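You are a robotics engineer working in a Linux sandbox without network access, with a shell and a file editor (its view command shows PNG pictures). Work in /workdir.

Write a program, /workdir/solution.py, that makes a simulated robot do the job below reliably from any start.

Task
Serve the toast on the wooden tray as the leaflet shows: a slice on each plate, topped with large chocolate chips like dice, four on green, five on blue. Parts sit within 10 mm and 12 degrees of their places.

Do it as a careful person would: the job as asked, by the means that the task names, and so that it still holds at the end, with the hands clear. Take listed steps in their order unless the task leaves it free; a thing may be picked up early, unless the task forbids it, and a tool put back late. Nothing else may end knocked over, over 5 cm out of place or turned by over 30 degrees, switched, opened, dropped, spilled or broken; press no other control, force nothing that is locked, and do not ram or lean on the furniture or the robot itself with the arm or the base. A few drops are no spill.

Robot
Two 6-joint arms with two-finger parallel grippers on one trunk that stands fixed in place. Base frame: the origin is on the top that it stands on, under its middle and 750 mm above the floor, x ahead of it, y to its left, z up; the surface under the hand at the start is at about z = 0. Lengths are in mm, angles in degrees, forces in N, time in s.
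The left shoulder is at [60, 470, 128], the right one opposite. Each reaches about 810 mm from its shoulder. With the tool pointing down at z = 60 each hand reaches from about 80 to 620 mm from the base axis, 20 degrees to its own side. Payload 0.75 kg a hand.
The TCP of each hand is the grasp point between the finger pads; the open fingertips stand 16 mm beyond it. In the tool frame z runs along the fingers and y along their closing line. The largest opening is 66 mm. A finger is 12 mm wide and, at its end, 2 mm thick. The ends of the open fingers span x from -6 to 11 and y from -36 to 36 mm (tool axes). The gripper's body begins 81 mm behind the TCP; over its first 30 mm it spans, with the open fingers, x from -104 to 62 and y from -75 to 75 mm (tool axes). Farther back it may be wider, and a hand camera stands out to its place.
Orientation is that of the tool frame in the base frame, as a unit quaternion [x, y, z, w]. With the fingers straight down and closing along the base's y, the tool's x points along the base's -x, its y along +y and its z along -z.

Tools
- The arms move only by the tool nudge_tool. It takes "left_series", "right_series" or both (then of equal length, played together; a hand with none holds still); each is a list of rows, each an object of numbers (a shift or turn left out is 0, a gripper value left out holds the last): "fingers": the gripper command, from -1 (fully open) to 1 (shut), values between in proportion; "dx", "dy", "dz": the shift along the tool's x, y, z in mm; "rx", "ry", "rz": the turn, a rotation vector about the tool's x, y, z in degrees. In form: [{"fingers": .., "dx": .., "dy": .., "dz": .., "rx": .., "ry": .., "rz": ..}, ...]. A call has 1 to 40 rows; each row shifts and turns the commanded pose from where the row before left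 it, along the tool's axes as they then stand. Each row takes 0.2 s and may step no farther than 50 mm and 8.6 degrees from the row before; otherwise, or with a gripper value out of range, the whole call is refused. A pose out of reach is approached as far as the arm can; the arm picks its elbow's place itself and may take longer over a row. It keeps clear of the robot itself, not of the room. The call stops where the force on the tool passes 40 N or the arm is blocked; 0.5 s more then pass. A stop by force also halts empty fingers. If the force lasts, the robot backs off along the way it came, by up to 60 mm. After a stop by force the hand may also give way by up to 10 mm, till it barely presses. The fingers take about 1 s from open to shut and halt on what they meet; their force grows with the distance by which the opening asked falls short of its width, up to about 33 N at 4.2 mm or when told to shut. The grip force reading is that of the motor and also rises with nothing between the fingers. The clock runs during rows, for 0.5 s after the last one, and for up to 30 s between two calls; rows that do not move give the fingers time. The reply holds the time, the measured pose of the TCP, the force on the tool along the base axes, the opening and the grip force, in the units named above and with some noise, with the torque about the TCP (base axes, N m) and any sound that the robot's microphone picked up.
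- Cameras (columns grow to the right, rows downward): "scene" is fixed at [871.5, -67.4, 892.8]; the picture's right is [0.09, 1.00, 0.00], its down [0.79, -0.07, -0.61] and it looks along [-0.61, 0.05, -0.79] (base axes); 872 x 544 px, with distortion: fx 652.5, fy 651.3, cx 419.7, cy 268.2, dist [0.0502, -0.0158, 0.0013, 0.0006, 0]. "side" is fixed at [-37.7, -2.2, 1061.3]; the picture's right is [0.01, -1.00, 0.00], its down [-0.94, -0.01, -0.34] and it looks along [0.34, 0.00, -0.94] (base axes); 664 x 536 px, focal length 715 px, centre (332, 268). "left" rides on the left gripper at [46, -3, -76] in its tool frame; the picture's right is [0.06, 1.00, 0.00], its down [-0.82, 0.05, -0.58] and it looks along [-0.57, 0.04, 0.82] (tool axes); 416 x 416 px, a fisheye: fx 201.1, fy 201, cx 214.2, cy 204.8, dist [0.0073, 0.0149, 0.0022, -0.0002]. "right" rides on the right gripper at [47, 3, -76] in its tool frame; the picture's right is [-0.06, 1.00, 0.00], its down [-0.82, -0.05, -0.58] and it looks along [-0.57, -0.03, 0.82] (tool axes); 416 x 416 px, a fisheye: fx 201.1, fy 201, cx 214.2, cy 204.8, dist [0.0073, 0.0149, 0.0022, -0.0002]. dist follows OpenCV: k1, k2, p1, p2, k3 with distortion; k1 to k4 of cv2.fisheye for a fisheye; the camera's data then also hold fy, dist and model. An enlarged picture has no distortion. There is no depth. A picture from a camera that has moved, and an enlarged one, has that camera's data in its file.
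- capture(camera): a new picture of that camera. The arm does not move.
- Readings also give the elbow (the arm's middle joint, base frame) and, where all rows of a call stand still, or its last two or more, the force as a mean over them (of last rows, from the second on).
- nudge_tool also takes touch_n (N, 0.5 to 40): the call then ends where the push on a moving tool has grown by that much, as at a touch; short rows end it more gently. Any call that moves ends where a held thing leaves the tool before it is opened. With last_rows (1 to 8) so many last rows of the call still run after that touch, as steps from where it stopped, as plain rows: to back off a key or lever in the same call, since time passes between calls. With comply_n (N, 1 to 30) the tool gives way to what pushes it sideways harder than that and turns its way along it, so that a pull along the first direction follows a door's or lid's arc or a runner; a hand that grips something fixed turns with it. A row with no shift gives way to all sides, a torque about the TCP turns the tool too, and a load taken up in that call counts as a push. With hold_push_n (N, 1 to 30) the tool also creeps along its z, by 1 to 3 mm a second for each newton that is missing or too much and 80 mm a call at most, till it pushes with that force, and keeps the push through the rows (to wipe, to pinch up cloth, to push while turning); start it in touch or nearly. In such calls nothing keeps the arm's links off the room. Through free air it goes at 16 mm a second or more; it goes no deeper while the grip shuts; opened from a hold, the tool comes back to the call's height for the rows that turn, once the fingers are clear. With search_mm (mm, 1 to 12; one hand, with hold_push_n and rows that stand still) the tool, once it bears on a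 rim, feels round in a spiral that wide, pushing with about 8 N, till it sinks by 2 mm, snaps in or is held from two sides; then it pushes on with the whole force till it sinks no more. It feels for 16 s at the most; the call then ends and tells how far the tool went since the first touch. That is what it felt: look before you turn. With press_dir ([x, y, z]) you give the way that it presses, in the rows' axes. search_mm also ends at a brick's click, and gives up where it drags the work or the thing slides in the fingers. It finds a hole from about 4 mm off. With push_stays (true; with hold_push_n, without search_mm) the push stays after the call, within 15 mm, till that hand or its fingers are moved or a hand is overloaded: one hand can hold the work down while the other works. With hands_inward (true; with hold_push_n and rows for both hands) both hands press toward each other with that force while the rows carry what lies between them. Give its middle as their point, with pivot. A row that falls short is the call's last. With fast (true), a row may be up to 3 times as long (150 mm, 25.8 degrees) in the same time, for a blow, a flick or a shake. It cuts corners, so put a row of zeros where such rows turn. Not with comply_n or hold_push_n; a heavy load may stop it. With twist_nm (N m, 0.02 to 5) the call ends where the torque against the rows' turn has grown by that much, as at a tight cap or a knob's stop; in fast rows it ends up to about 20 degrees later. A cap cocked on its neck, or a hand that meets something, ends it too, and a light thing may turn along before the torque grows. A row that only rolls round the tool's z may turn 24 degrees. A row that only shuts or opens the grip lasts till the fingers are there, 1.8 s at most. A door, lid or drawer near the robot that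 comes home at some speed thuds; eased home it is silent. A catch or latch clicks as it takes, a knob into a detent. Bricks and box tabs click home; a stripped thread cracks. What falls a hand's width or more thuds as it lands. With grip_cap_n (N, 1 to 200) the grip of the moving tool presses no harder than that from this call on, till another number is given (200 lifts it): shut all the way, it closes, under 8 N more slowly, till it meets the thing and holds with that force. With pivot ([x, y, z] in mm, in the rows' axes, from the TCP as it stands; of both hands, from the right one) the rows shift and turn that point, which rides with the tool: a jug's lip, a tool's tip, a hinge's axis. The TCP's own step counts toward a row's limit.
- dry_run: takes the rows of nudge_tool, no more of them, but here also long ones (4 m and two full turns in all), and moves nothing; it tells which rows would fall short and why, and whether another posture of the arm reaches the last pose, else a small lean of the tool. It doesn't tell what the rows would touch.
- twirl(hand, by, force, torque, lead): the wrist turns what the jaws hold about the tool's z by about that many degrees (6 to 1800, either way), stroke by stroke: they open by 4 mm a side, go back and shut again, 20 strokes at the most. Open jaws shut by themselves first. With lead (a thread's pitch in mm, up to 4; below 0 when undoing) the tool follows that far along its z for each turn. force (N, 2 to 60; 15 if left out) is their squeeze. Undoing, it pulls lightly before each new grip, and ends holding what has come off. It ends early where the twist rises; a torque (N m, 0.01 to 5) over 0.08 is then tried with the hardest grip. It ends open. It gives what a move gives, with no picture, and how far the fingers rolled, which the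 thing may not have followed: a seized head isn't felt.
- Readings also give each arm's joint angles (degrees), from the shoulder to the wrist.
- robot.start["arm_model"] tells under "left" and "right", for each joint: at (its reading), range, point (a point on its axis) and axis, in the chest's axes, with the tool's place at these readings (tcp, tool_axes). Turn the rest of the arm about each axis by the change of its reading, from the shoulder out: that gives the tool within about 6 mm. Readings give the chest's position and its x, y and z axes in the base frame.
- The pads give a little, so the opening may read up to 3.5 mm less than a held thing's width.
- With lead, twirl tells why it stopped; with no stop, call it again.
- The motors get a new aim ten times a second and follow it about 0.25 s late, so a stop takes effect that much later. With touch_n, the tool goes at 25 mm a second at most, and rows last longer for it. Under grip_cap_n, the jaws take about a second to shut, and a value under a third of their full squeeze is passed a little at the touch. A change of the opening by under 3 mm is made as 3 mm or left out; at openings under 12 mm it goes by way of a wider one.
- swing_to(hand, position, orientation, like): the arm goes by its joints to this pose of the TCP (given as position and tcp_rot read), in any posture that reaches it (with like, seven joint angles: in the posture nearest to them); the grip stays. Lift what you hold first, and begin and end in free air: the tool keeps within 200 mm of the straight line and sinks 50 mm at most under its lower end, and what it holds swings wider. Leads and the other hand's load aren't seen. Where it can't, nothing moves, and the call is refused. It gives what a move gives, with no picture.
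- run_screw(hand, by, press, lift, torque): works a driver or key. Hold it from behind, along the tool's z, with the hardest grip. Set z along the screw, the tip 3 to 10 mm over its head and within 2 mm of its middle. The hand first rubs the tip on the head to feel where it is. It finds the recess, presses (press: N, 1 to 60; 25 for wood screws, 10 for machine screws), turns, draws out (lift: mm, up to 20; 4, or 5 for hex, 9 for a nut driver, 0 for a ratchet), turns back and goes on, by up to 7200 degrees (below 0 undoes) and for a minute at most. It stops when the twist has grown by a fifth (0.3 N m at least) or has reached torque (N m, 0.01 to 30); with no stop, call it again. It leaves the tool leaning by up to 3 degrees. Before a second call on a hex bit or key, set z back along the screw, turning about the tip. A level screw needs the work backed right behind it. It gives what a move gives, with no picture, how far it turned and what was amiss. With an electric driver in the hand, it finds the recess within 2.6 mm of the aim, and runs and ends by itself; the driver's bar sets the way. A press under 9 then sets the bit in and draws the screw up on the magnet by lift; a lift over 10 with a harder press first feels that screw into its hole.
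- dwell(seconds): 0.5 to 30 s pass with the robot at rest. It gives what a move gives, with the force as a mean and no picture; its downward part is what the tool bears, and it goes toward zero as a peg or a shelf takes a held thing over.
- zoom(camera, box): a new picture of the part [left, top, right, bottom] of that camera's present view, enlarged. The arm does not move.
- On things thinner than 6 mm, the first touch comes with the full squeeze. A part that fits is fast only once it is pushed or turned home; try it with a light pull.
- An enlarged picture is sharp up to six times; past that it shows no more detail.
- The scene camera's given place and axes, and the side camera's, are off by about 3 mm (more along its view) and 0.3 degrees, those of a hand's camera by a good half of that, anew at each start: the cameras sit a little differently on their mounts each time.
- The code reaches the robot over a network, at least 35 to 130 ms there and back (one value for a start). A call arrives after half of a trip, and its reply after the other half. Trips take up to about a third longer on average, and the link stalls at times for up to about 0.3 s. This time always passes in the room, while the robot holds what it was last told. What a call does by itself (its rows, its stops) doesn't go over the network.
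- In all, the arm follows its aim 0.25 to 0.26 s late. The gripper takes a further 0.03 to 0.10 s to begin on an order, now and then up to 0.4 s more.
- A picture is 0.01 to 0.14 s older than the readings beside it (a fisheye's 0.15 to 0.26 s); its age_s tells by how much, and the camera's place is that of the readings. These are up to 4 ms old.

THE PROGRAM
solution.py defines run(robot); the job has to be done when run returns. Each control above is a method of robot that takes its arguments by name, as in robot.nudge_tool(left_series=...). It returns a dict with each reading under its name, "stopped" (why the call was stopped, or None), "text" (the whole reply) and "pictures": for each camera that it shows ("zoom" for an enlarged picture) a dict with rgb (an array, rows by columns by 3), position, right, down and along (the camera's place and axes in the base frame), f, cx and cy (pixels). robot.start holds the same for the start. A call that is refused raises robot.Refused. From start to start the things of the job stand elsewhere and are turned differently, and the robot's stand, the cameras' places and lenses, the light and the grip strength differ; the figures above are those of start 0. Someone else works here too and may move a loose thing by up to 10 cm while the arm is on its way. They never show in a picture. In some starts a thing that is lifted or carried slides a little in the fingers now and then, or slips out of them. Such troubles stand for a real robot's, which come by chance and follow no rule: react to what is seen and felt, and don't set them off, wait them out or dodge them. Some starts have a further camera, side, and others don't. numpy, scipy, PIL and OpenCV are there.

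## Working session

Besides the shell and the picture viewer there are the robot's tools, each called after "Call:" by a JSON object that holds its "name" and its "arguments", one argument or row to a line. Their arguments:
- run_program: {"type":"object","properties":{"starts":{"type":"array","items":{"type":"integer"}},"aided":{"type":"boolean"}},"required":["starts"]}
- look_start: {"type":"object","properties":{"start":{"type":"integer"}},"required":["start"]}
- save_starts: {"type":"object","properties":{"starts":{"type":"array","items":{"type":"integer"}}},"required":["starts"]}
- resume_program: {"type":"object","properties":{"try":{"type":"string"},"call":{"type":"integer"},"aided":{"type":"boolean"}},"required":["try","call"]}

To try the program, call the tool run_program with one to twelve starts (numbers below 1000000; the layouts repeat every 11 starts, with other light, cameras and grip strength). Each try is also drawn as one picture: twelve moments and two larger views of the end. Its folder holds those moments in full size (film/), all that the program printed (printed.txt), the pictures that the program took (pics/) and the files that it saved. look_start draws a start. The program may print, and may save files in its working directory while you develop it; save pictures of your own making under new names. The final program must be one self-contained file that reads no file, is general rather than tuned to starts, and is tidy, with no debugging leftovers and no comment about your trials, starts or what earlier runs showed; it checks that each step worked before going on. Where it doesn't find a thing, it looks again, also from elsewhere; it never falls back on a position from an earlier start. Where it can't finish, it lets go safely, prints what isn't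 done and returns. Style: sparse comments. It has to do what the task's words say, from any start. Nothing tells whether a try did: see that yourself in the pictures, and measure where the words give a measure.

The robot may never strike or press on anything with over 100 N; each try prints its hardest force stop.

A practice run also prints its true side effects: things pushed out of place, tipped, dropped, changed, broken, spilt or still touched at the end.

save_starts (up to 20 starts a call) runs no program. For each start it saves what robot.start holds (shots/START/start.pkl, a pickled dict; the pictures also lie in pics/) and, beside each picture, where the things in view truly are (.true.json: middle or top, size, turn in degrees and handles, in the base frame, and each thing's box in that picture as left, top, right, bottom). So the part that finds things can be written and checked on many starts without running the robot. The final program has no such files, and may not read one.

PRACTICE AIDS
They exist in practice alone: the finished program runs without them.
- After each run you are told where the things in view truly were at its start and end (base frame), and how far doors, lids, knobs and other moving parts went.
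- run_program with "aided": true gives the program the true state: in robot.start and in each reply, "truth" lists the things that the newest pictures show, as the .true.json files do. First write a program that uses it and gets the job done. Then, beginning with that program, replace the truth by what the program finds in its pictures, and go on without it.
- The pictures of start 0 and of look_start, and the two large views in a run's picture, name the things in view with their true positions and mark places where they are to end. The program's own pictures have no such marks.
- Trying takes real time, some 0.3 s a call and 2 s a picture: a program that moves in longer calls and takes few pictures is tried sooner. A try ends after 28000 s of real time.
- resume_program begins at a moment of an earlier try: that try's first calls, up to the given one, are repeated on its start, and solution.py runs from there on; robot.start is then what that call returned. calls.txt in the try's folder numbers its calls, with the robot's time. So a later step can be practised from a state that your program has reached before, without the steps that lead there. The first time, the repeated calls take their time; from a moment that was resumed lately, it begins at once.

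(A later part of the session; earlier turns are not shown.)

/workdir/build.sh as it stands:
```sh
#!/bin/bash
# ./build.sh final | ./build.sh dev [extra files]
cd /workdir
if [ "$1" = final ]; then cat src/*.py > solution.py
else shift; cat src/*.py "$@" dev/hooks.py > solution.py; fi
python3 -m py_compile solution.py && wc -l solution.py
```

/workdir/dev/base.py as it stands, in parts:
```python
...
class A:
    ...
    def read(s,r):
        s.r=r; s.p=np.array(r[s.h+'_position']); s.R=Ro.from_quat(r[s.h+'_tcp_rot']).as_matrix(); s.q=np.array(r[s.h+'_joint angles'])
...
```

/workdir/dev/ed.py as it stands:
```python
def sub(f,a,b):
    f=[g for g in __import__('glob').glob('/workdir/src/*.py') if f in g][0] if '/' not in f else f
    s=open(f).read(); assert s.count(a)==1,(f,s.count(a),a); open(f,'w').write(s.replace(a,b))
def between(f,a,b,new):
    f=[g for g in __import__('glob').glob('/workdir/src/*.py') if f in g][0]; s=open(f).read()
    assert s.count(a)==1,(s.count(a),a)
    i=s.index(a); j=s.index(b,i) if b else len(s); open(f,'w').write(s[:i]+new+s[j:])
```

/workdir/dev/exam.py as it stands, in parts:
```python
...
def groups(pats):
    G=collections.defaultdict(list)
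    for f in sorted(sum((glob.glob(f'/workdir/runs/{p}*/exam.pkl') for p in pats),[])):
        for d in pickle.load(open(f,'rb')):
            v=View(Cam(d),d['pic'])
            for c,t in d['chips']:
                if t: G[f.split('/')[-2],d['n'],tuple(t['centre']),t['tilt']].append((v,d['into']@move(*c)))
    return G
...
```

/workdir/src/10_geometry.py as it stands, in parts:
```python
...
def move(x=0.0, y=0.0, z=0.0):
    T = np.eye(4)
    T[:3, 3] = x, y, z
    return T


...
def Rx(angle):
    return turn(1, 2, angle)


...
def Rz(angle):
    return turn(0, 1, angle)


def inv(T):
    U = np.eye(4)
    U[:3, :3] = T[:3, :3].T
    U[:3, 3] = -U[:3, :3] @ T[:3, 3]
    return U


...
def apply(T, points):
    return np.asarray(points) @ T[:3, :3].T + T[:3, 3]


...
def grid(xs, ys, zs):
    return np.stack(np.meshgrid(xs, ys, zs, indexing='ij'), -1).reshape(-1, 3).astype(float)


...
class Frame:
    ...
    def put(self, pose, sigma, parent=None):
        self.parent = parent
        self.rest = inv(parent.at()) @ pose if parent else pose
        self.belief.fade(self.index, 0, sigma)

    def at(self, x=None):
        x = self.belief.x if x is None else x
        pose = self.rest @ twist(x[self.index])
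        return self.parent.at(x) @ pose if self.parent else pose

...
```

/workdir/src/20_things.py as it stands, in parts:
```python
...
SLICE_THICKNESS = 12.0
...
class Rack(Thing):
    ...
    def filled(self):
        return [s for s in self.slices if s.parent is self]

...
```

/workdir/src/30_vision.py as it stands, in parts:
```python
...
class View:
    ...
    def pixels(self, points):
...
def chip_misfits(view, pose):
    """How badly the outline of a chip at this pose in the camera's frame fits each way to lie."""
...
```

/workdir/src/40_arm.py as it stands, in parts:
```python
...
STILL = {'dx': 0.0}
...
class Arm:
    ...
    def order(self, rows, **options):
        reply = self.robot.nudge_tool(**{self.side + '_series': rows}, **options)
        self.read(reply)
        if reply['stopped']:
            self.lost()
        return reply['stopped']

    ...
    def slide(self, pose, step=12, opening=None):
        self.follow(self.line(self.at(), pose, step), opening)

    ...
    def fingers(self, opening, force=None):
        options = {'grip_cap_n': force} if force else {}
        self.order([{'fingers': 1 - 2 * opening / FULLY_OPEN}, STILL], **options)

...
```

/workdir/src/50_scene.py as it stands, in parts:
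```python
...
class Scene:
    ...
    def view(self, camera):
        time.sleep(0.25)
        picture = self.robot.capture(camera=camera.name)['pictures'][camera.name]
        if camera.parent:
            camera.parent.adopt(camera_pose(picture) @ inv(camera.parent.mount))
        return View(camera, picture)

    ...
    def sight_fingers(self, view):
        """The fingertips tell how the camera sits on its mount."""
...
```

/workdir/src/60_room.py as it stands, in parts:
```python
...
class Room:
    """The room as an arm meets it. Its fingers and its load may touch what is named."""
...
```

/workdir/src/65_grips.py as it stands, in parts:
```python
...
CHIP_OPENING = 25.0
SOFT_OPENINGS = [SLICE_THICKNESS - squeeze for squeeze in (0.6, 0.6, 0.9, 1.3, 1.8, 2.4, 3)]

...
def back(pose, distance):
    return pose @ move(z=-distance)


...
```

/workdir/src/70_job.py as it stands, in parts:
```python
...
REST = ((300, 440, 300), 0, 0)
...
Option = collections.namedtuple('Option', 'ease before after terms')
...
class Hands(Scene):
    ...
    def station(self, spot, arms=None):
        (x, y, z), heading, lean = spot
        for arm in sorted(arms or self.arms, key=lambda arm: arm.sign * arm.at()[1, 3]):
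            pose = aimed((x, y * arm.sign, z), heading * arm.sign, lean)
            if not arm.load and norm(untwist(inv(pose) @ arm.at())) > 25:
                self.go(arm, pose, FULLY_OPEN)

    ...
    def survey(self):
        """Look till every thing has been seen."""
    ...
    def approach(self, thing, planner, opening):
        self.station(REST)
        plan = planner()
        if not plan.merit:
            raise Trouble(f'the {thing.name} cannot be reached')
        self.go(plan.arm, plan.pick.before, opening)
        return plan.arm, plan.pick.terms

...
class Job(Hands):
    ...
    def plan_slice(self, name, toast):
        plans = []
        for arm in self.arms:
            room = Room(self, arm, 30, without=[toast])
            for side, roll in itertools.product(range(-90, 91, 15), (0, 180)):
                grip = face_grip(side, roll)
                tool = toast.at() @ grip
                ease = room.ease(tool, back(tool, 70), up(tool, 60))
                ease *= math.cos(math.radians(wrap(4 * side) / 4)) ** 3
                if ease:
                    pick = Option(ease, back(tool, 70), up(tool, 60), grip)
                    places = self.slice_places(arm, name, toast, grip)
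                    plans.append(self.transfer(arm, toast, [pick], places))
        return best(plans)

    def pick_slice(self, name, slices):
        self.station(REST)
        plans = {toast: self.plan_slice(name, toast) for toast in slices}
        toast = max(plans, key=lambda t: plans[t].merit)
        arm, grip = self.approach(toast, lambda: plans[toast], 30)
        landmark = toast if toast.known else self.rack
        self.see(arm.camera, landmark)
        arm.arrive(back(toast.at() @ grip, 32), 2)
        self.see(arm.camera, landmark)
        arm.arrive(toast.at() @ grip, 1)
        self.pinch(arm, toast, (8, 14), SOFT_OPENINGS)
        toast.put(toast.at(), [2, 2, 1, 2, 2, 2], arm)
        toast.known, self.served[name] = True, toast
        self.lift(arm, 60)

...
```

```bash
cd /workdir && grep -n "cap\|fingers(" dev/x[3-8].py | cut -c1-220; for d in runs/021* runs/022*; do echo == $d; cut -c1-330 $d/printed.txt | head -16; done
```

```text
dev/x4.py:6:        job.sight_fingers(job.view(arm.camera))
dev/x4.py:16:            arm.fingers((30, 18, 15)[k % 3])
dev/x4.py:20:        arm.fingers(30); arm.slide(back(arm.at(), 50))
dev/x6.py:6:        job.sight_fingers(job.view(arm.camera))
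dev/x6.py:22:            first = send([{'fingers': 1 - (10.65 + arm.opening % 1) / 33}], grip_cap_n=200)
dev/x6.py:25:        arm.fingers(30, 200); arm.slide(back(arm.at(), 70))
dev/x7.py:6:        job.sight_fingers(job.view(arm.camera))
dev/x7.py:33:        arm.fingers(13)
dev/x8.py:6:        job.sight_fingers(job.view(arm.camera))
dev/x8.py:35:            arm.fingers(40, force); arm.hold(); say('shut')
dev/x8.py:40:        arm.fingers(66, 200); arm.slide(up(arm.at(), 60))
== runs/021_start0
trick
14.0/0.1 0.8:11.6/1.7 11.6/2.1 11.6/2.1 11.6/1.6
13.6/0.0 1.4:11.0/0.1 11.0/0.1 11.0/0.0 11.0/0.1

cap
30.0 1.8:11.6/1.7 11.6/1.8 11.6/1.6 11.6/1.8
29.6 1.9:10.6/8.0 11.6/2.3 11.6/2.4 11.6/2.3
29.6 1.8:11.4/2.3 11.4/2.2 11.4/2.8 11.4/2.0
30.4 1.8:10.6/4.6 14.0/0.1 10.4/0.2 10.6/0.0

calls 77 pics 14 time 127.6
== runs/021_start2
trickcap
14.0/0.1 1.3:12.0/0.1 12.0/0.0 12.0/0.0 12.0/0.1
14.0/0.0 1.3:10.4/0.4 10.4/0.3 10.4/1.0 10.4/0.4
14.4/0.0 1.3:11.2/0.0 11.2/0.1 11.2/0.0 11.2/0.0

trick
14.0/0.0 0.8:11.6/1.4 11.6/2.3 11.6/1.4 11.6/1.8
14.4/0.0 0.8:11.8/1.1 11.8/1.3 11.8/0.7 11.8/1.2
13.8/0.0 1.2:11.4/1.8 11.4/2.3 11.4/1.7 11.4/1.8
14.4/0.1 0.8:11.6/0.5 11.6/1.0 11.6/0.6 11.6/1.3
13.6/0.0 1.0:10.2/5.7 11.6/1.8 11.6/1.5 11.6/1.2
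13.6/0.0 1.2:11.6/0.1 11.6/0.1 11.6/0.1 11.6/0.0
13.6/0.0 1.3:11.6/0.1 11.6/0.0 11.6/0.1 11.6/0.0
13.6/0.1 1.3:11.6/0.1 11.6/0.2 11.6/0.1 11.6/0.1
13.6/0.1 1.3:11.4/0.1 11.4/0.1 11.4/0.1 11.4/0.0

== runs/021_start8
trick
14.0/0.2 1.3:11.5/1.4 11.5/1.9 11.5/1.7 11.5/1.6
14.3/0.1 1.4:11.9/1.2 11.9/0.4 11.9/0.9 11.9/0.9
13.6/0.0 1.3:11.5/0.9 11.5/1.8 11.5/1.8 11.5/1.5
13.6/0.0 1.3:11.5/1.6 11.5/0.9 11.5/1.7 11.5/0.9
13.6/0.1 1.4:10.1/4.9 11.5/0.9 11.5/1.1 11.5/1.0
13.6/0.2 1.3:11.5/1.7 11.5/1.4 11.5/1.1 11.5/1.7
13.6/0.0 1.3:11.5/1.7 11.5/1.2 11.5/0.9 11.5/1.1
13.6/0.1 1.6:14.3/0.2 11.5/1.3 11.5/1.2 11.5/1.5
13.6/0.1 1.3:10.1/5.2 11.5/1.2 11.5/1.4 11.5/1.5
13.6/0.0 1.3:11.5/0.0 11.5/0.1 11.5/0.1 11.5/0.1

cap1
29.7 1.8:11.2/1.1 11.2/2.3 11.2/1.4 11.2/1.4
30.4 1.8:11.5/1.3 11.5/1.0 11.5/1.6 11.5/1.3
29.7 1.8:11.2/1.9 11.2/2.4 11.2/1.9 11.2/2.1
== runs/022_start0
30.0 29.8 29.8 29.6 | 1.0:10.4/6.0 10.0/7.5 11.6/1.8 11.6/2.1
29.6 | 1.1:10.4/5.6 11.6/1.5 11.6/1.2 11.6/1.5
29.6 | 1.0:10.4/5.7 11.6/2.3 11.6/1.1 11.6/1.8
29.6 | 1.4:12.8/2.5 10.0/8.1 11.6/1.7 11.6/1.4
29.6 | 1.0:10.4/5.1 10.0/7.6 11.6/1.8 11.6/1.8
29.6 | 1.0:10.4/5.7 11.6/1.2 11.6/1.7 11.6/1.6
29.6 | 1.2:10.4/6.2 10.4/3.4 11.6/2.2 11.6/1.7
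29.6 | 1.2:10.4/6.5 11.6/2.0 11.6/1.5 11.6/1.6
29.6 | 1.0:10.4/6.2 11.6/1.3 11.6/1.8 11.6/2.1
29.4 | 1.1:10.4/6.2 10.0/7.9 11.4/2.2 11.4/1.7

30.0 30.0 30.0 30.0 29.8 29.8 29.6 | 1.0:10.4/5.5 11.6/2.0 11.6/2.1 11.6/1.4
29.6 | 1.2:10.4/5.4 10.0/8.1 11.6/1.6 11.6/1.6
29.4 | 1.0:10.2/7.1 11.4/2.3 11.4/2.0 11.4/1.9
29.2 30.0 30.0 30.0 29.8 29.8 29.8 29.8 29.8 29.8 29.8 29.8 | 1.1:10.4/5.2 11.8/1.0 11.8/1.1 11.8/0.9
29.8 29.8 29.6 | 1.0:11.4/2.4 11.4/2.4 11.4/1.9 11.4/1.7
== runs/022_start8
30.1 30.1 30.1 30.1 30.1 30.1 30.1 30.1 29.4 | 1.0:10.1/4.6 9.4/8.2 11.2/1.9 11.2/2.4
29.0 29.0 29.0 29.0 29.4 | 1.0:10.1/6.3 11.5/2.0 11.5/1.7 11.5/1.8
29.4 | 1.4:13.3/1.5 9.4/7.9 12.2/2.2 11.5/1.6
29.4 | 1.2:10.1/5.8 11.5/1.3 11.5/1.4 11.5/1.1
29.4 | 1.0:10.1/5.4 9.4/8.1 11.2/1.7 11.2/2.0
29.0 29.0 29.0 29.0 29.0 29.7 29.7 29.7 29.7 29.7 29.7 29.7 | 1.0:10.1/6.1 11.5/0.9 11.5/1.5 11.5/1.1
29.4 | 1.4:13.3/1.4 9.4/7.6 10.1/7.7 11.2/1.4
29.4 | 1.6:9.8/6.8 11.5/1.9 11.5/1.8 11.5/1.3
29.4 | 1.0:10.1/5.8 11.2/1.4 11.2/1.7 11.2/1.7
29.4 | 1.0:9.8/6.3 11.2/1.5 11.2/2.0 11.2/1.7

30.1 30.1 30.1 29.4 | 1.0:11.2/2.5 11.2/2.6 11.2/2.1 11.2/2.3
29.0 29.0 29.0 29.7 29.7 29.7 29.0 29.7 29.7 29.7 29.7 29.0 | 1.1:10.1/5.0 10.8/2.5 10.8/2.3 10.8/2.5
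29.0 30.1 30.1 30.1 29.7 29.7 29.7 29.4 | 2.4:10.1/8.3 11.2/1.6 11.2/2.0 11.2/2.2
29.4 | 1.0:10.1/6.0 9.8/8.0 11.2/2.2 11.2/1.8
29.4 | 1.0:10.1/6.8 11.5/1.5 11.5/1.8 11.5/2.1
```

```bash
cd /workdir && cat > dev/xgrip.py <<'E'

def run(robot):
    job = Job(robot); rng = np.random.default_rng(1)
    F = lambda o: 1 - o / 33
    def one(arm, cap):
        W = arm.opening; t = robot.t
        arm.order([{'fingers': F(11.37)}, STILL], grip_cap_n=cap); t = robot.t - t
        s = [(arm.opening, arm.squeeze)]
        arm.order([STILL] * 2); s.append((arm.opening, arm.squeeze))
        f = np.array(s)[:, 1]; o = np.array(s)[:, 0]
        print(f'{W}>' * (W != 30) + (f'{o[-1]}/{f.mean():.1f}' if np.ptp(o) < .3 and np.ptp(f) < 2 else 'K' + ','.join(f'{a}/{b:.0f}' for a, b in s)) + f'[{t:.1f}]', end=' ')
        return f[-1] < .4 and o[-1] < 11.5
    for arm in job.arms: arm.fingers(66); job.sight_fingers(job.view(arm.camera))
    job.survey(); job.station(REST)
    job.slice_places = lambda arm, *a: [Option(1, arm.at(), None, None)]
    caps = [200, 1]
    def grips(arm):
        home = arm.at(); cap = caps.pop(); print('\n', cap); dead = 0
        for k in range(16):
            arm.slide(back(home, 45), 25); arm.fingers(0, 200); arm.fingers(30)
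            arm.slide(home @ move(y=rng.uniform(-1.5, 1.5)) @ Rz(rng.uniform(-2, 2)) @ Rx(rng.uniform(-1.5, 1.5)))
            dead += one(arm, cap); arm.fingers(30)
            if dead > 1: break
    def pinch(arm, toast, *a):
        grips(arm); arm.slide(back(arm.at(), 70))
        toast.put(toast.at(), np.zeros(6)); toast.known = True
        raise Trouble
    job.pinch = pinch
    for _ in range(2):
        try: job.pick_slice('green', job.rack.filled())
        except Trouble as e: print(e)
E
./build.sh dev dev/xgrip.py
```

```text
1980 solution.py
```

Call:
{"name": "run_program", "arguments": {
  "starts": [40,29],
  "aided": true
}}

```text
start 40: the program ran to its end; ended at 302 s after 202 calls; force stops 0; side effects: none; picture: runs/043_start40/film.png
truly, at the start (base frame, mm): wooden tray middle [286.0, 20.0, 9.0], turned 174.0 degrees; green plate middle [214.0, 306.0, 10.0], turned 174.0 degrees; toast slice middle [377.0, 262.0, 67.0], turned -84.0 degrees; large chocolate chip middle [458.0, -332.0, 10.0], turned -89.0 degrees; large chocolate chip middle [490.0, -307.0, 10.0], turned -42.0 degrees; large chocolate chip middle [491.0, -266.0, 10.0], turned 5.0 degrees; large chocolate chip middle [459.0, -240.0, 10.0], turned 52.0 degrees; blue plate middle [147.0, -254.0, 10.0], turned 90.0 degrees; toast slice middle [428.0, 268.0, 67.0], turned -84.0 degrees; large chocolate chip middle [419.0, -249.0, 10.0], turned 99.0 degrees; large chocolate chip middle [401.0, -286.0, 10.0], turned 146.0 degrees; large chocolate chip middle [418.0, -323.0, 10.0], turned -167.0 degrees; large chocolate chip middle [461.0, -296.0, 10.0], turned -120.0 degrees; large chocolate chip middle [434.0, -276.0, 10.0], turned -73.0 degrees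; wide yellow dish middle [448.0, -286.0, 16.0], turned -89.0 degrees; wooden toast stand middle [403.0, 265.0, 28.0], turned -84.0 degrees
truly, at the end (base frame, mm): wooden tray middle [286.0, 20.0, 9.0], turned 174.0 degrees; green plate middle [214.0, 306.0, 10.0], turned 174.0 degrees; toast slice middle [378.0, 263.0, 67.0], turned -84.0 degrees; large chocolate chip middle [458.0, -332.0, 10.0], turned -89.0 degrees; large chocolate chip middle [490.0, -307.0, 10.0], turned -42.0 degrees; large chocolate chip middle [491.0, -266.0, 10.0], turned 5.0 degrees; large chocolate chip middle [459.0, -240.0, 10.0], turned 52.0 degrees; blue plate middle [147.0, -254.0, 10.0], turned 90.0 degrees; toast slice middle [430.0, 268.0, 67.0], turned -84.0 degrees; large chocolate chip middle [419.0, -249.0, 10.0], turned 99.0 degrees; large chocolate chip middle [401.0, -286.0, 10.0], turned 146.0 degrees; large chocolate chip middle [418.0, -323.0, 10.0], turned -167.0 degrees; large chocolate chip middle [461.0, -296.0, 10.0], turned -120.0 degrees; large chocolate chip middle [434.0, -276.0, 10.0], turned -73.0 degrees; wooden toast stand middle [404.0, 265.0, 28.0], turned -84.0 degrees; leaflet middle [617.0, 80.0, 133.0], turned -89.0 degrees

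 1
11.8/1.9[2.0] 11.8/0.9[1.9] 11.8/1.0[1.9] 11.8/1.4[2.2] 11.8/1.2[1.9] 11.8/1.3[1.9] 11.8/1.5[2.0] 11.8/1.2[1.9] 11.8/1.4[1.9] 11.8/1.5[2.0] 11.8/1.4[2.0] 11.8/1.4[1.9] 11.8/1.0[1.9] 11.8/1.1[2.0] 11.8/1.4[1.9] 11.8/1.5[1.9] 

 200
K15.6/1,11.0/6[1.7] 16.7/0.5[1.7] STOPPED 172 stopped in row 1 (left hand): the held thing left the tool; the commanded pose is now the measured one
K12.2/6,12.2/0[2.0] K11.0/6,14.8/0[1.7] 11.8/0.1[1.8] 11.0/0.2[1.2] 11.0/0.1[1.1] 
calls 202 pics 14 time 302.2

start 29: the program ran to its end; ended at 380 s after 264 calls; force stops 0; side effects: none; picture: runs/043_start29/film.png
truly, at the start (base frame, mm): wooden tray middle [286.0, 20.0, 9.0], turned 174.0 degrees; green plate middle [214.0, 306.0, 10.0], turned 174.0 degrees; toast slice middle [377.0, 262.0, 67.0], turned -84.0 degrees; large chocolate chip middle [458.0, -332.0, 10.0], turned -89.0 degrees; large chocolate chip middle [490.0, -307.0, 10.0], turned -42.0 degrees; large chocolate chip middle [491.0, -266.0, 10.0], turned 5.0 degrees; large chocolate chip middle [459.0, -240.0, 10.0], turned 52.0 degrees; blue plate middle [147.0, -254.0, 10.0], turned 90.0 degrees; toast slice middle [428.0, 268.0, 67.0], turned -84.0 degrees; large chocolate chip middle [419.0, -249.0, 10.0], turned 99.0 degrees; large chocolate chip middle [401.0, -286.0, 10.0], turned 146.0 degrees; large chocolate chip middle [418.0, -323.0, 10.0], turned -167.0 degrees; large chocolate chip middle [461.0, -296.0, 10.0], turned -120.0 degrees; large chocolate chip middle [434.0, -276.0, 10.0], turned -73.0 degrees; wide yellow dish middle [448.0, -286.0, 16.0], turned -89.0 degrees; wooden toast stand middle [403.0, 265.0, 28.0], turned -84.0 degrees
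truly, at the end (base frame, mm): wooden tray middle [286.0, 20.0, 9.0], turned 174.0 degrees; green plate middle [214.0, 306.0, 10.0], turned 174.0 degrees; toast slice middle [377.0, 263.0, 67.0], turned -84.0 degrees; large chocolate chip middle [458.0, -332.0, 10.0], turned -89.0 degrees; large chocolate chip middle [490.0, -307.0, 10.0], turned -42.0 degrees; large chocolate chip middle [491.0, -266.0, 10.0], turned 5.0 degrees; large chocolate chip middle [459.0, -240.0, 10.0], turned 52.0 degrees; blue plate middle [147.0, -254.0, 10.0], turned 90.0 degrees; toast slice middle [430.0, 268.0, 67.0], turned -83.0 degrees; large chocolate chip middle [419.0, -249.0, 10.0], turned 99.0 degrees; large chocolate chip middle [401.0, -286.0, 10.0], turned 146.0 degrees; large chocolate chip middle [418.0, -323.0, 10.0], turned -167.0 degrees; large chocolate chip middle [461.0, -296.0, 10.0], turned -120.0 degrees; large chocolate chip middle [434.0, -276.0, 10.0], turned -73.0 degrees; wooden toast stand middle [404.0, 264.0, 28.0], turned -84.0 degrees; leaflet middle [617.0, 80.0, 133.0], turned -89.0 degrees

 1
11.7/1.4[2.0] 11.7/1.9[1.9] 11.7/1.6[2.0] 11.7/1.8[1.9] 11.7/1.6[2.0] 11.7/1.4[1.9] 11.7/2.0[2.0] 11.7/1.6[1.9] 11.7/1.9[2.0] 11.7/1.9[2.1] 11.7/1.5[2.0] 11.7/1.8[1.9] 11.7/1.1[2.0] 11.7/1.8[1.9] 11.7/1.4[2.0] 11.7/1.4[1.9] 

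 200
11.7/1.9[1.1] 11.7/1.1[1.1] 11.7/1.4[1.1] 11.7/1.2[1.3] 11.7/1.5[1.1] 11.7/1.4[1.2] 11.7/1.5[1.1] 11.7/1.4[1.2] 11.7/1.8[1.1] 11.7/1.5[1.3] 11.7/1.4[1.2] 11.7/1.2[1.1] 11.7/1.6[1.2] 11.7/1.6[1.1] 11.7/1.4[1.2] 11.7/2.0[1.1] 
calls 264 pics 14 time 380.1
```

```bash
cd /workdir && cat > dev/xgrip.py <<'E'

def run(robot):
    job = Job(robot); rng = np.random.default_rng(1)
    F = lambda o: 1 - o / 33
    def one(arm, ask, cap):
        W = arm.opening
        arm.order([{'fingers': F(ask)}, STILL], grip_cap_n=cap)
        s = [(arm.opening, arm.squeeze)]
        arm.order([STILL] * 2); s.append((arm.opening, arm.squeeze))
        f = np.array(s)[:, 1]; o = np.array(s)[:, 0]
        print(f'{W}>' * (W != 30) + (f'{o[-1]}/{f.mean():.1f}' if np.ptp(o) < .3 and np.ptp(f) < 2 else 'K' + ','.join(f'{a}/{b:.0f}' for a, b in s)), end=' ')
        return f[-1] < .4 and o[-1] < 11.5
    for arm in job.arms: arm.fingers(66); job.sight_fingers(job.view(arm.camera))
    job.survey(); job.station(REST)
    job.slice_places = lambda arm, *a: [Option(1, arm.at(), None, None)]
    plans = [[(11.3, 1, 5), (10.3, 1, 8)], [(11.3, 1, 5), (10.9, 0, 14)]]
    def grips(arm):
        home = arm.at(); dead = 0
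        for ask, reset, n in plans.pop(0):
            print('\n', ask, end=': ')
            for k in range(n):
                if reset: arm.slide(back(home, 45), 25); arm.fingers(0, 200); arm.fingers(30)
                arm.slide(home @ move(y=rng.uniform(-1.5, 1.5)) @ Rz(rng.uniform(-2, 2)) @ Rx(rng.uniform(-1.5, 1.5)))
                dead += one(arm, ask, 1); arm.fingers(30)
                if dead > 1: return
    def pinch(arm, toast, *a):
        grips(arm); arm.slide(back(arm.at(), 70))
        toast.put(toast.at(), np.zeros(6)); toast.known = True
        raise Trouble
    job.pinch = pinch
    for _ in range(2):
        try: job.pick_slice('green', job.rack.filled())
        except Trouble as e: print(e)
E
./build.sh dev dev/xgrip.py; python3 dev/exam.py 035 036
```

```text
1982 solution.py
103 up [-45. -21.  -4.   6.] rms [36. 51. 65. 75.] views Counter({3: 109, 2: 13, 1: 1})
('035_start36', 0, (198.0, -18.0, 34.0), 128) [ 63. 121. 200.]
('035_start36', 2, (198.0, -18.0, 34.0), 128) [ 66. 119. 200.]
('035_start36', 4, (198.0, -18.0, 34.0), 128) [ 66. 125. 200.]
('035_start36', 6, (198.0, -18.0, 34.0), 128) [ 70. 126. 200.]
('035_start36', 8, (198.0, -18.0, 34.0), 128) [ 74. 129. 200.]
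('035_start36', 10, (198.0, -18.0, 34.0), 128) [ 81. 140. 100.]
('035_start37', 1, (372.0, 5.0, 35.0), 129) [ 18.  94. 300.]
('036_start41', 0, (276.0, 104.0, 35.0), 130) [ 21.  95. 300.]
('036_start41', 0, (219.0, 99.0, 34.0), 129) [ 20.  95. 300.]
('036_start41', 1, (243.0, -81.0, 35.0), 127) [ 17.  89. 300.]
('036_start41', 1, (266.0, -104.0, 34.0), 123) [  3.  83. 300.]
('036_start41', 2, (219.0, 100.0, 34.0), 129) [ 19.  92. 300.]
('036_start41', 3, (265.0, -104.0, 34.0), 123) [ -2.  79. 300.]
('036_start41', 5, (265.0, -104.0, 34.0), 123) [  3.  82. 300.]
('036_start42', 0, (217.0, 116.0, 35.0), 129) [ 39. 102. 300.]
('036_start42', 0, (268.0, 112.0, 35.0), 124) [ 44. 112. 300.]
('036_start42', 1, (244.0, -71.0, 35.0), 130) [ 47. 104. 300.]
('036_start42', 1, (268.0, -93.0, 35.0), 130) [ 41.  94. 300.]
('036_start42', 2, (268.0, 112.0, 35.0), 124) [ 47. 111. 300.]
('036_start42', 3, (268.0, -93.0, 35.0), 131) [ 38.  92. 300.]
('036_start42', 1, (271.0, -48.0, 35.0), 1) [  6.  60. 300.]
('036_start42', 5, (271.0, -48.0, 35.0), 1) [  3.  60. 300.]
('036_start41', 5, (242.0, -78.0, 35.0), 1) [  2.  75. 300.]
```

Call:
{"name": "run_program", "arguments": {
  "starts": [40,12,8,41],
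  "aided": true
}}

```text
start 40: the program ran to its end; ended at 322 s after 219 calls; force stops 0; side effects: none; picture: runs/044_start40/film.png
truly, at the start (base frame, mm): wooden tray middle [286.0, 20.0, 9.0], turned 174.0 degrees; green plate middle [214.0, 306.0, 10.0], turned 174.0 degrees; toast slice middle [377.0, 262.0, 67.0], turned -84.0 degrees; large chocolate chip middle [458.0, -332.0, 10.0], turned -89.0 degrees; large chocolate chip middle [490.0, -307.0, 10.0], turned -42.0 degrees; large chocolate chip middle [491.0, -266.0, 10.0], turned 5.0 degrees; large chocolate chip middle [459.0, -240.0, 10.0], turned 52.0 degrees; blue plate middle [147.0, -254.0, 10.0], turned 90.0 degrees; toast slice middle [428.0, 268.0, 67.0], turned -84.0 degrees; large chocolate chip middle [419.0, -249.0, 10.0], turned 99.0 degrees; large chocolate chip middle [401.0, -286.0, 10.0], turned 146.0 degrees; large chocolate chip middle [418.0, -323.0, 10.0], turned -167.0 degrees; large chocolate chip middle [461.0, -296.0, 10.0], turned -120.0 degrees; large chocolate chip middle [434.0, -276.0, 10.0], turned -73.0 degrees; wide yellow dish middle [448.0, -286.0, 16.0], turned -89.0 degrees; wooden toast stand middle [403.0, 265.0, 28.0], turned -84.0 degrees
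truly, at the end (base frame, mm): wooden tray middle [286.0, 20.0, 9.0], turned 174.0 degrees; green plate middle [214.0, 306.0, 10.0], turned 174.0 degrees; toast slice middle [377.0, 262.0, 67.0], turned -85.0 degrees; large chocolate chip middle [458.0, -332.0, 10.0], turned -89.0 degrees; large chocolate chip middle [490.0, -307.0, 10.0], turned -42.0 degrees; large chocolate chip middle [491.0, -266.0, 10.0], turned 5.0 degrees; large chocolate chip middle [459.0, -240.0, 10.0], turned 52.0 degrees; blue plate middle [147.0, -254.0, 10.0], turned 90.0 degrees; toast slice middle [429.0, 266.0, 67.0], turned -83.0 degrees; large chocolate chip middle [419.0, -249.0, 10.0], turned 99.0 degrees; large chocolate chip middle [401.0, -286.0, 10.0], turned 146.0 degrees; large chocolate chip middle [418.0, -323.0, 10.0], turned -167.0 degrees; large chocolate chip middle [461.0, -296.0, 10.0], turned -120.0 degrees; large chocolate chip middle [434.0, -276.0, 10.0], turned -73.0 degrees; wooden toast stand middle [403.0, 266.0, 28.0], turned -85.0 degrees; leaflet middle [617.0, 80.0, 133.0], turned -89.0 degrees

 11.3: 11.8/1.0 11.8/1.5 11.8/1.5 11.8/1.5 11.8/1.2 
 10.3: 11.8/1.1 11.8/1.2 11.8/1.1 11.8/1.5 11.8/1.2 11.8/1.4 11.8/1.0 11.8/1.3 

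 11.3: 11.8/1.2 11.8/1.4 11.8/1.5 11.8/1.4 11.8/1.2 
 10.9: 29.6>11.8/1.6 29.6>11.8/1.5 29.6>11.8/1.8 29.6>11.8/1.8 29.6>11.8/1.7 29.6>11.8/1.8 29.6>11.8/1.6 29.6>11.8/1.8 29.6>11.8/1.9 29.6>11.8/1.4 29.6>11.8/1.9 29.6>11.8/1.9 29.6>11.4/1.6 29.6>K11.4/2,11.8/2 
calls 219 pics 14 time 321.6

start 12: the program ran to its end; ended at 335 s after 213 calls; force stops 0; side effects: none; picture: runs/044_start12/film.png
truly, at the start (base frame, mm): wooden tray middle [281.0, 12.0, 9.0], turned 83.0 degrees; green plate middle [158.0, 305.0, 10.0], turned 86.0 degrees; toast slice middle [351.0, 328.0, 67.0], turned -94.0 degrees; large chocolate chip middle [567.0, -281.0, 10.0], turned -52.0 degrees; large chocolate chip middle [578.0, -242.0, 10.0], turned -5.0 degrees; large chocolate chip middle [553.0, -209.0, 10.0], turned 42.0 degrees; large chocolate chip middle [512.0, -208.0, 10.0], turned 89.0 degrees; blue plate middle [148.0, -307.0, 10.0], turned -19.0 degrees; toast slice middle [403.0, 325.0, 67.0], turned -94.0 degrees; large chocolate chip middle [486.0, -239.0, 10.0], turned 136.0 degrees; large chocolate chip middle [494.0, -279.0, 10.0], turned -177.0 degrees; large chocolate chip middle [530.0, -298.0, 10.0], turned -130.0 degrees; large chocolate chip middle [548.0, -251.0, 10.0], turned -83.0 degrees; large chocolate chip middle [514.0, -251.0, 10.0], turned -36.0 degrees; leaflet middle [569.0, 142.0, 133.0], turned -92.0 degrees; wooden toast stand middle [377.0, 326.0, 28.0], turned -94.0 degrees
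truly, at the end (base frame, mm): wooden tray middle [281.0, 12.0, 9.0], turned 83.0 degrees; green plate middle [158.0, 305.0, 10.0], turned 86.0 degrees; toast slice middle [350.0, 330.0, 67.0], turned -94.0 degrees; large chocolate chip middle [567.0, -281.0, 10.0], turned -52.0 degrees; large chocolate chip middle [578.0, -242.0, 10.0], turned -5.0 degrees; large chocolate chip middle [553.0, -209.0, 10.0], turned 42.0 degrees; large chocolate chip middle [512.0, -208.0, 10.0], turned 89.0 degrees; blue plate middle [148.0, -307.0, 10.0], turned -19.0 degrees; toast slice middle [402.0, 325.0, 67.0], turned -92.0 degrees; large chocolate chip middle [486.0, -239.0, 10.0], turned 136.0 degrees; large chocolate chip middle [494.0, -279.0, 10.0], turned -177.0 degrees; large chocolate chip middle [530.0, -298.0, 10.0], turned -130.0 degrees; large chocolate chip middle [548.0, -251.0, 10.0], turned -83.0 degrees; large chocolate chip middle [514.0, -251.0, 10.0], turned -36.0 degrees; wooden toast stand middle [377.0, 328.0, 28.0], turned -94.0 degrees; leaflet middle [569.0, 142.0, 133.0], turned -92.0 degrees

 11.3: 11.6/1.4 11.6/1.3 11.6/1.4 11.6/1.1 11.6/1.5 
 10.3: 11.6/1.4 11.6/1.6 11.6/1.8 11.6/1.2 11.6/1.8 11.6/1.4 11.6/1.6 11.6/1.4 

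 11.3: 11.6/1.6 11.6/1.5 11.6/1.4 12.5/0.7 11.6/1.1 
 10.9: 29.7>11.6/1.9 STOPPED 171 stopped in row 2 (left hand): the held thing left the tool; the commanded pose is now the measured one
30.4>K10.9/4,11.6/2 30.4>11.9/1.0 29.7>11.6/1.8 30.4>11.9/1.3 11.6/1.2 29.4>11.2/2.2 30.4>11.9/1.1 29.7>11.6/1.8 30.4>11.9/0.9 STOPPED 207 stopped in row 1 (left hand): the held thing left the tool; the commanded pose is now the measured one
K10.6/11,11.2/0 30.4>11.2/0.1 
calls 213 pics 14 time 334.5

start 8: the program ran to its end; ended at 339 s after 219 calls; force stops 0; side effects: none; picture: runs/044_start8/film.png
truly, at the start (base frame, mm): wooden tray middle [245.0, 0.0, 9.0], turned -90.0 degrees; green plate middle [18.0, 178.0, 10.0], turned -17.0 degrees; toast slice middle [334.0, 283.0, 67.0], turned -94.0 degrees; large chocolate chip middle [378.0, -335.0, 10.0], turned -81.0 degrees; large chocolate chip middle [407.0, -305.0, 10.0], turned -34.0 degrees; large chocolate chip middle [402.0, -265.0, 10.0], turned 13.0 degrees; large chocolate chip middle [367.0, -244.0, 10.0], turned 60.0 degrees; blue plate middle [123.0, -274.0, 10.0], turned 179.0 degrees; toast slice middle [386.0, 280.0, 67.0], turned -94.0 degrees; large chocolate chip middle [329.0, -257.0, 10.0], turned 107.0 degrees; large chocolate chip middle [316.0, -296.0, 10.0], turned 154.0 degrees; large chocolate chip middle [338.0, -330.0, 10.0], turned -159.0 degrees; large chocolate chip middle [377.0, -299.0, 10.0], turned -112.0 degrees; large chocolate chip middle [347.0, -282.0, 10.0], turned -65.0 degrees; wide yellow dish middle [362.0, -290.0, 16.0], turned -81.0 degrees; leaflet middle [572.0, 28.0, 133.0], turned -90.0 degrees
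truly, at the end (base frame, mm): wooden tray middle [245.0, 0.0, 9.0], turned -90.0 degrees; green plate middle [18.0, 178.0, 10.0], turned -17.0 degrees; toast slice middle [332.0, 285.0, 67.0], turned -94.0 degrees; large chocolate chip middle [378.0, -335.0, 10.0], turned -81.0 degrees; large chocolate chip middle [407.0, -305.0, 10.0], turned -34.0 degrees; large chocolate chip middle [402.0, -265.0, 10.0], turned 13.0 degrees; large chocolate chip middle [367.0, -244.0, 10.0], turned 60.0 degrees; blue plate middle [123.0, -274.0, 10.0], turned 179.0 degrees; toast slice middle [383.0, 279.0, 67.0], turned -94.0 degrees; large chocolate chip middle [329.0, -257.0, 10.0], turned 107.0 degrees; large chocolate chip middle [316.0, -296.0, 10.0], turned 154.0 degrees; large chocolate chip middle [338.0, -330.0, 10.0], turned -159.0 degrees; large chocolate chip middle [377.0, -299.0, 10.0], turned -112.0 degrees; large chocolate chip middle [347.0, -282.0, 10.0], turned -65.0 degrees; wooden toast stand middle [358.0, 283.0, 28.0], turned -94.0 degrees; leaflet middle [572.0, 28.0, 133.0], turned -90.0 degrees

 11.3: 30.1>11.5/1.8 30.1>11.5/1.5 30.1>11.5/1.4 30.1>11.5/1.6 30.1>11.5/1.2 
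 10.3: 30.1>11.5/1.9 30.1>11.5/1.6 30.1>11.5/1.3 30.1>11.5/1.6 30.1>11.5/2.1 30.1>11.5/1.8 30.1>11.5/1.9 30.1>11.5/1.6 

 11.3: 30.1>11.5/1.4 30.1>11.5/1.8 30.1>11.5/1.8 30.1>11.5/1.5 30.1>11.5/1.6 
 10.9: 30.4>11.9/1.1 29.7>11.5/1.8 STOPPED 173 stopped in row 1 (left hand): the held thing left the tool; the commanded pose is now the measured one
30.4>10.8/2.5 30.1>11.5/1.2 30.4>11.9/1.1 29.7>11.5/2.2 30.4>11.5/1.1 29.7>11.2/2.3 30.4>11.9/1.6 29.7>11.5/2.0 30.4>11.5/1.1 29.7>11.2/2.0 30.4>11.5/1.2 29.7>11.2/2.0 
calls 219 pics 14 time 338.9

start 41: the program ran to its end; ended at 331 s after 220 calls; force stops 0; side effects: none; picture: runs/044_start41/film.png
truly, at the start (base frame, mm): wooden tray middle [245.0, 0.0, 9.0], turned -90.0 degrees; green plate middle [18.0, 178.0, 10.0], turned -17.0 degrees; toast slice middle [334.0, 283.0, 67.0], turned -94.0 degrees; large chocolate chip middle [378.0, -335.0, 10.0], turned -81.0 degrees; large chocolate chip middle [407.0, -305.0, 10.0], turned -34.0 degrees; large chocolate chip middle [402.0, -265.0, 10.0], turned 13.0 degrees; large chocolate chip middle [367.0, -244.0, 10.0], turned 60.0 degrees; blue plate middle [123.0, -274.0, 10.0], turned 179.0 degrees; toast slice middle [386.0, 280.0, 67.0], turned -94.0 degrees; large chocolate chip middle [329.0, -257.0, 10.0], turned 107.0 degrees; large chocolate chip middle [316.0, -296.0, 10.0], turned 154.0 degrees; large chocolate chip middle [338.0, -330.0, 10.0], turned -159.0 degrees; large chocolate chip middle [377.0, -299.0, 10.0], turned -112.0 degrees; large chocolate chip middle [347.0, -282.0, 10.0], turned -65.0 degrees; wide yellow dish middle [362.0, -290.0, 16.0], turned -81.0 degrees; leaflet middle [572.0, 28.0, 133.0], turned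 -90.0 degrees
truly, at the end (base frame, mm): wooden tray middle [245.0, 0.0, 9.0], turned -90.0 degrees; green plate middle [18.0, 178.0, 10.0], turned -17.0 degrees; toast slice middle [332.0, 284.0, 67.0], turned -94.0 degrees; large chocolate chip middle [378.0, -335.0, 10.0], turned -81.0 degrees; large chocolate chip middle [407.0, -305.0, 10.0], turned -34.0 degrees; large chocolate chip middle [402.0, -265.0, 10.0], turned 13.0 degrees; large chocolate chip middle [367.0, -244.0, 10.0], turned 60.0 degrees; blue plate middle [123.0, -274.0, 10.0], turned 179.0 degrees; toast slice middle [383.0, 280.0, 67.0], turned -94.0 degrees; large chocolate chip middle [329.0, -257.0, 10.0], turned 107.0 degrees; large chocolate chip middle [316.0, -296.0, 10.0], turned 154.0 degrees; large chocolate chip middle [338.0, -330.0, 10.0], turned -159.0 degrees; large chocolate chip middle [377.0, -299.0, 10.0], turned -112.0 degrees; large chocolate chip middle [347.0, -282.0, 10.0], turned -65.0 degrees; wooden toast stand middle [359.0, 283.0, 28.0], turned -94.0 degrees; leaflet middle [572.0, 28.0, 133.0], turned -90.0 degrees

 11.3: 11.4/1.6 11.4/2.0 11.4/1.5 11.6/2.0 11.4/1.3 
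 10.3: 11.4/1.4 11.6/1.8 11.4/1.8 11.4/1.8 11.6/1.4 11.4/1.9 11.4/1.2 11.4/1.4 

 11.3: STOPPED 133 stopped in row 2 (left hand): the held thing left the tool; the commanded pose is now the measured one
K10.3/5,11.6/2 11.4/1.7 11.4/1.8 STOPPED 154 stopped in row 2 (left hand): the held thing left the tool; the commanded pose is now the measured one
11.7/0.6 11.4/1.2 
 10.9: 29.5>11.2/2.5 30.2>11.7/1.5 29.6>11.4/1.8 30.4>11.8/1.2 29.8>11.4/2.2 30.4>11.8/1.2 29.8>11.4/1.8 30.4>11.8/1.0 29.8>11.4/2.0 30.4>11.8/1.1 29.8>11.4/1.6 30.4>11.8/1.3 29.8>11.4/1.9 30.4>11.2/2.6 
calls 220 pics 14 time 330.7
```

```bash
cd /workdir && python3 - <<'E'
exec(open('/workdir/dev/ed.py').read())
sub('65_',"SOFT_OPENINGS = [SLICE_THICKNESS - squeeze for squeeze in (0.6, 0.6, 0.9, 1.3, 1.8, 2.4, 3)]","SLICE_OPENING = 30.0\nSOFT_OPENINGS = [SLICE_THICKNESS - squeeze for squeeze in (0.7, 1.1, 1.7, 2.7, 3.7)]")
sub('70_',"Room(self, arm, 30, without=[toast])","Room(self, arm, SLICE_OPENING, without=[toast])")
sub('70_',"""        arm, grip = self.approach(toast, lambda: plans[toast], 30)
""","""        arm, grip = self.approach(toast, lambda: plans[toast], SLICE_OPENING)
        # The fingers go in whole millimetres from where they stand, so they start from shut.
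        arm.fingers(0, 200)
        arm.fingers(SLICE_OPENING)
""")
sub('70_',"self.pinch(arm, toast, (8, 14), SOFT_OPENINGS)","self.pinch(arm, toast, (8, 12.4), SOFT_OPENINGS, force=1)")
E
```

```text
(no output)
```

View /workdir/pics/m.png

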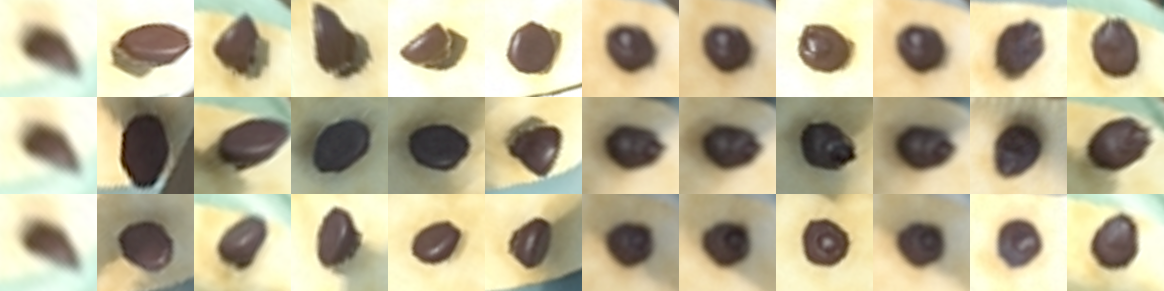

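```bash
cd /workdir && cat > dev/exam2.py <<'E'
import sys; sys.argv=['x']; __name__='m'
exec(open('/workdir/dev/exam.py').read())
G=groups(['035','036']); V={id(v):v for g in G.values() for v,_ in g}
for v in V.values(): v.b0=v.bright; v.G=cv2.GaussianBlur(np.float32(v.lens['rgb']),(0,0),.7)
for nm,f in [('max',lambda v:v.b0),('G',lambda v:v.G[...,1])]+[(f'b*e{k}',lambda v,k=k:v.b0*np.exp(k*v.green)) for k in (1,2,3,4)]+[(f'G*e{k}',lambda v,k=k:v.G[...,1]*np.exp(k*v.green)) for k in (1,2,3)]:
    for v in V.values(): v.bright=np.ascontiguousarray(f(v),dtype=np.float32)
    S={}
    for k,g in G.items():
        m=np.sqrt(np.mean([chip_misfits(*a) for a in g],0)); S[k]=(m[0]-m[1:].min(),m[0])
    u=np.array([S[k] for k in S if k[3]<30]); t=np.array([S[k] for k in S if k[3]>=30])
    print(nm,'up',np.round(100*np.percentile(u[:,0],[50,90,98,100])),np.round(100*np.percentile(u[:,1],[50,90,98,100])),'top',np.round(100*np.sort(t[:,0])[:8]),np.round(100*np.sort(t[:,1])[:5]))
E
python3 dev/exam2.py
```

```text
max up [-21.  -4.   2.   6.] [51. 65. 69. 75.] top [-2.  3.  3. 17. 18. 19. 20. 21.] [79. 82. 83. 89. 92.]
G up [-22.  -5.  -1.   2.] [49. 63. 69. 76.] top [ 2.  2.  5. 15. 19. 19. 19. 20.] [79. 82. 84. 88. 90.]
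b*e1 up [-21.  -5.   3.   6.] [50. 62. 66. 67.] top [-0.  1.  2. 16. 19. 20. 23. 24.] [70. 72. 74. 87. 91.]
b*e2 up [-22.  -4.   3.   6.] [49. 60. 65. 67.] top [ 2.  3.  6. 18. 19. 21. 23. 25.] [67. 70. 72. 88. 89.]
b*e3 up [-22.  -5.   1.   7.] [48. 60. 65. 66.] top [ 5.  6.  7. 20. 21. 23. 27. 27.] [67. 68. 69. 88. 89.]
b*e4 up [-22.  -7.   1.   6.] [48. 59. 64. 66.] top [ 7.  7.  8. 22. 23. 23. 29. 31.] [66. 67. 69. 87. 89.]
G*e1 up [-23.  -7.   0.   4.] [48. 62. 67. 69.] top [ 2.  4.  7. 16. 20. 23. 23. 24.] [72. 74. 78. 89. 89.]
G*e2 up [-24.  -6.  -2.   2.] [47. 60. 65. 66.] top [-0.  3.  5. 18. 20. 23. 24. 25.] [68. 70. 71. 88. 88.]
G*e3 up [-24.  -7.  -2.   4.] [47. 59. 64. 65.] top [ 2.  4.  6. 19. 21. 23. 25. 25.] [67. 68. 70. 87. 87.]
```

```bash
cd /workdir && cat > dev/exam3.py <<'E'
import sys; sys.argv=['x']; __name__='m'
exec(open('/workdir/dev/exam.py').read())
G=groups(['036_start41'])
ks=[k for k in G if k[3]==123]+[k for k in G if k[3]<10 and k[1]==5][:4]
def crop(v,pose):
    p=v.pixels(apply(pose,grid(np.arange(-16,16,.2),np.arange(-16,16,.2),[4]))).reshape(160,160,2)
    return np.uint8(255*(cv2.remap(v.lens['rgb'],np.float32(p[...,0]),np.float32(p[...,1]),cv2.INTER_CUBIC)/255)**.7)
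cv2.imwrite('/workdir/pics/m.png',np.hstack([np.vstack([crop(*a) for a in (G[k]*3)[:3]]) for k in ks])[...,::-1])
for k in ks[:2]:
    for v,p in G[k]:
        m=chip_misfits(v,p); print(inv(p)[:3,3],np.round(100*np.sqrt(m)).astype(int))
E
python3 dev/exam3.py
```

```text
[ 16.   52.  141.5] [ 82 124 119 118 117 111 109 109 116 124 130 140 141 138 126 107  88  74  79  95 115 130 138 138 132]
[ -52.2 -114.2  141.9] [ 83 135 130 121 110 102 102 110 125 132 130 127 130 138 146 144 120 105  97 111 128 134 134 137 134]
[-12.8 -33.9 170.2] [ 84 118 108  90  67  47  51  79 105 120 124 123 119 117 116 107  91  69  58  71  97 118 129 133 127]
[ 18.5  49.5 141.9] [ 71 120 117 122 126 121 118 116 120 125 129 136 136 131 117  97  81  72  79  95 112 126 132 131 129]
[ -53.2 -114.2  141. ] [ 85 136 132 124 114 108 108 115 128 133 132 129 130 135 143 140 119 102  99 115 133 133 130 133 133]
[ -8.5 -35.6 170. ] [ 80 115 103  86  64  44  46  73 101 118 122 120 115 112 110 102  87  68  60  72  97 117 128 131 125]
```

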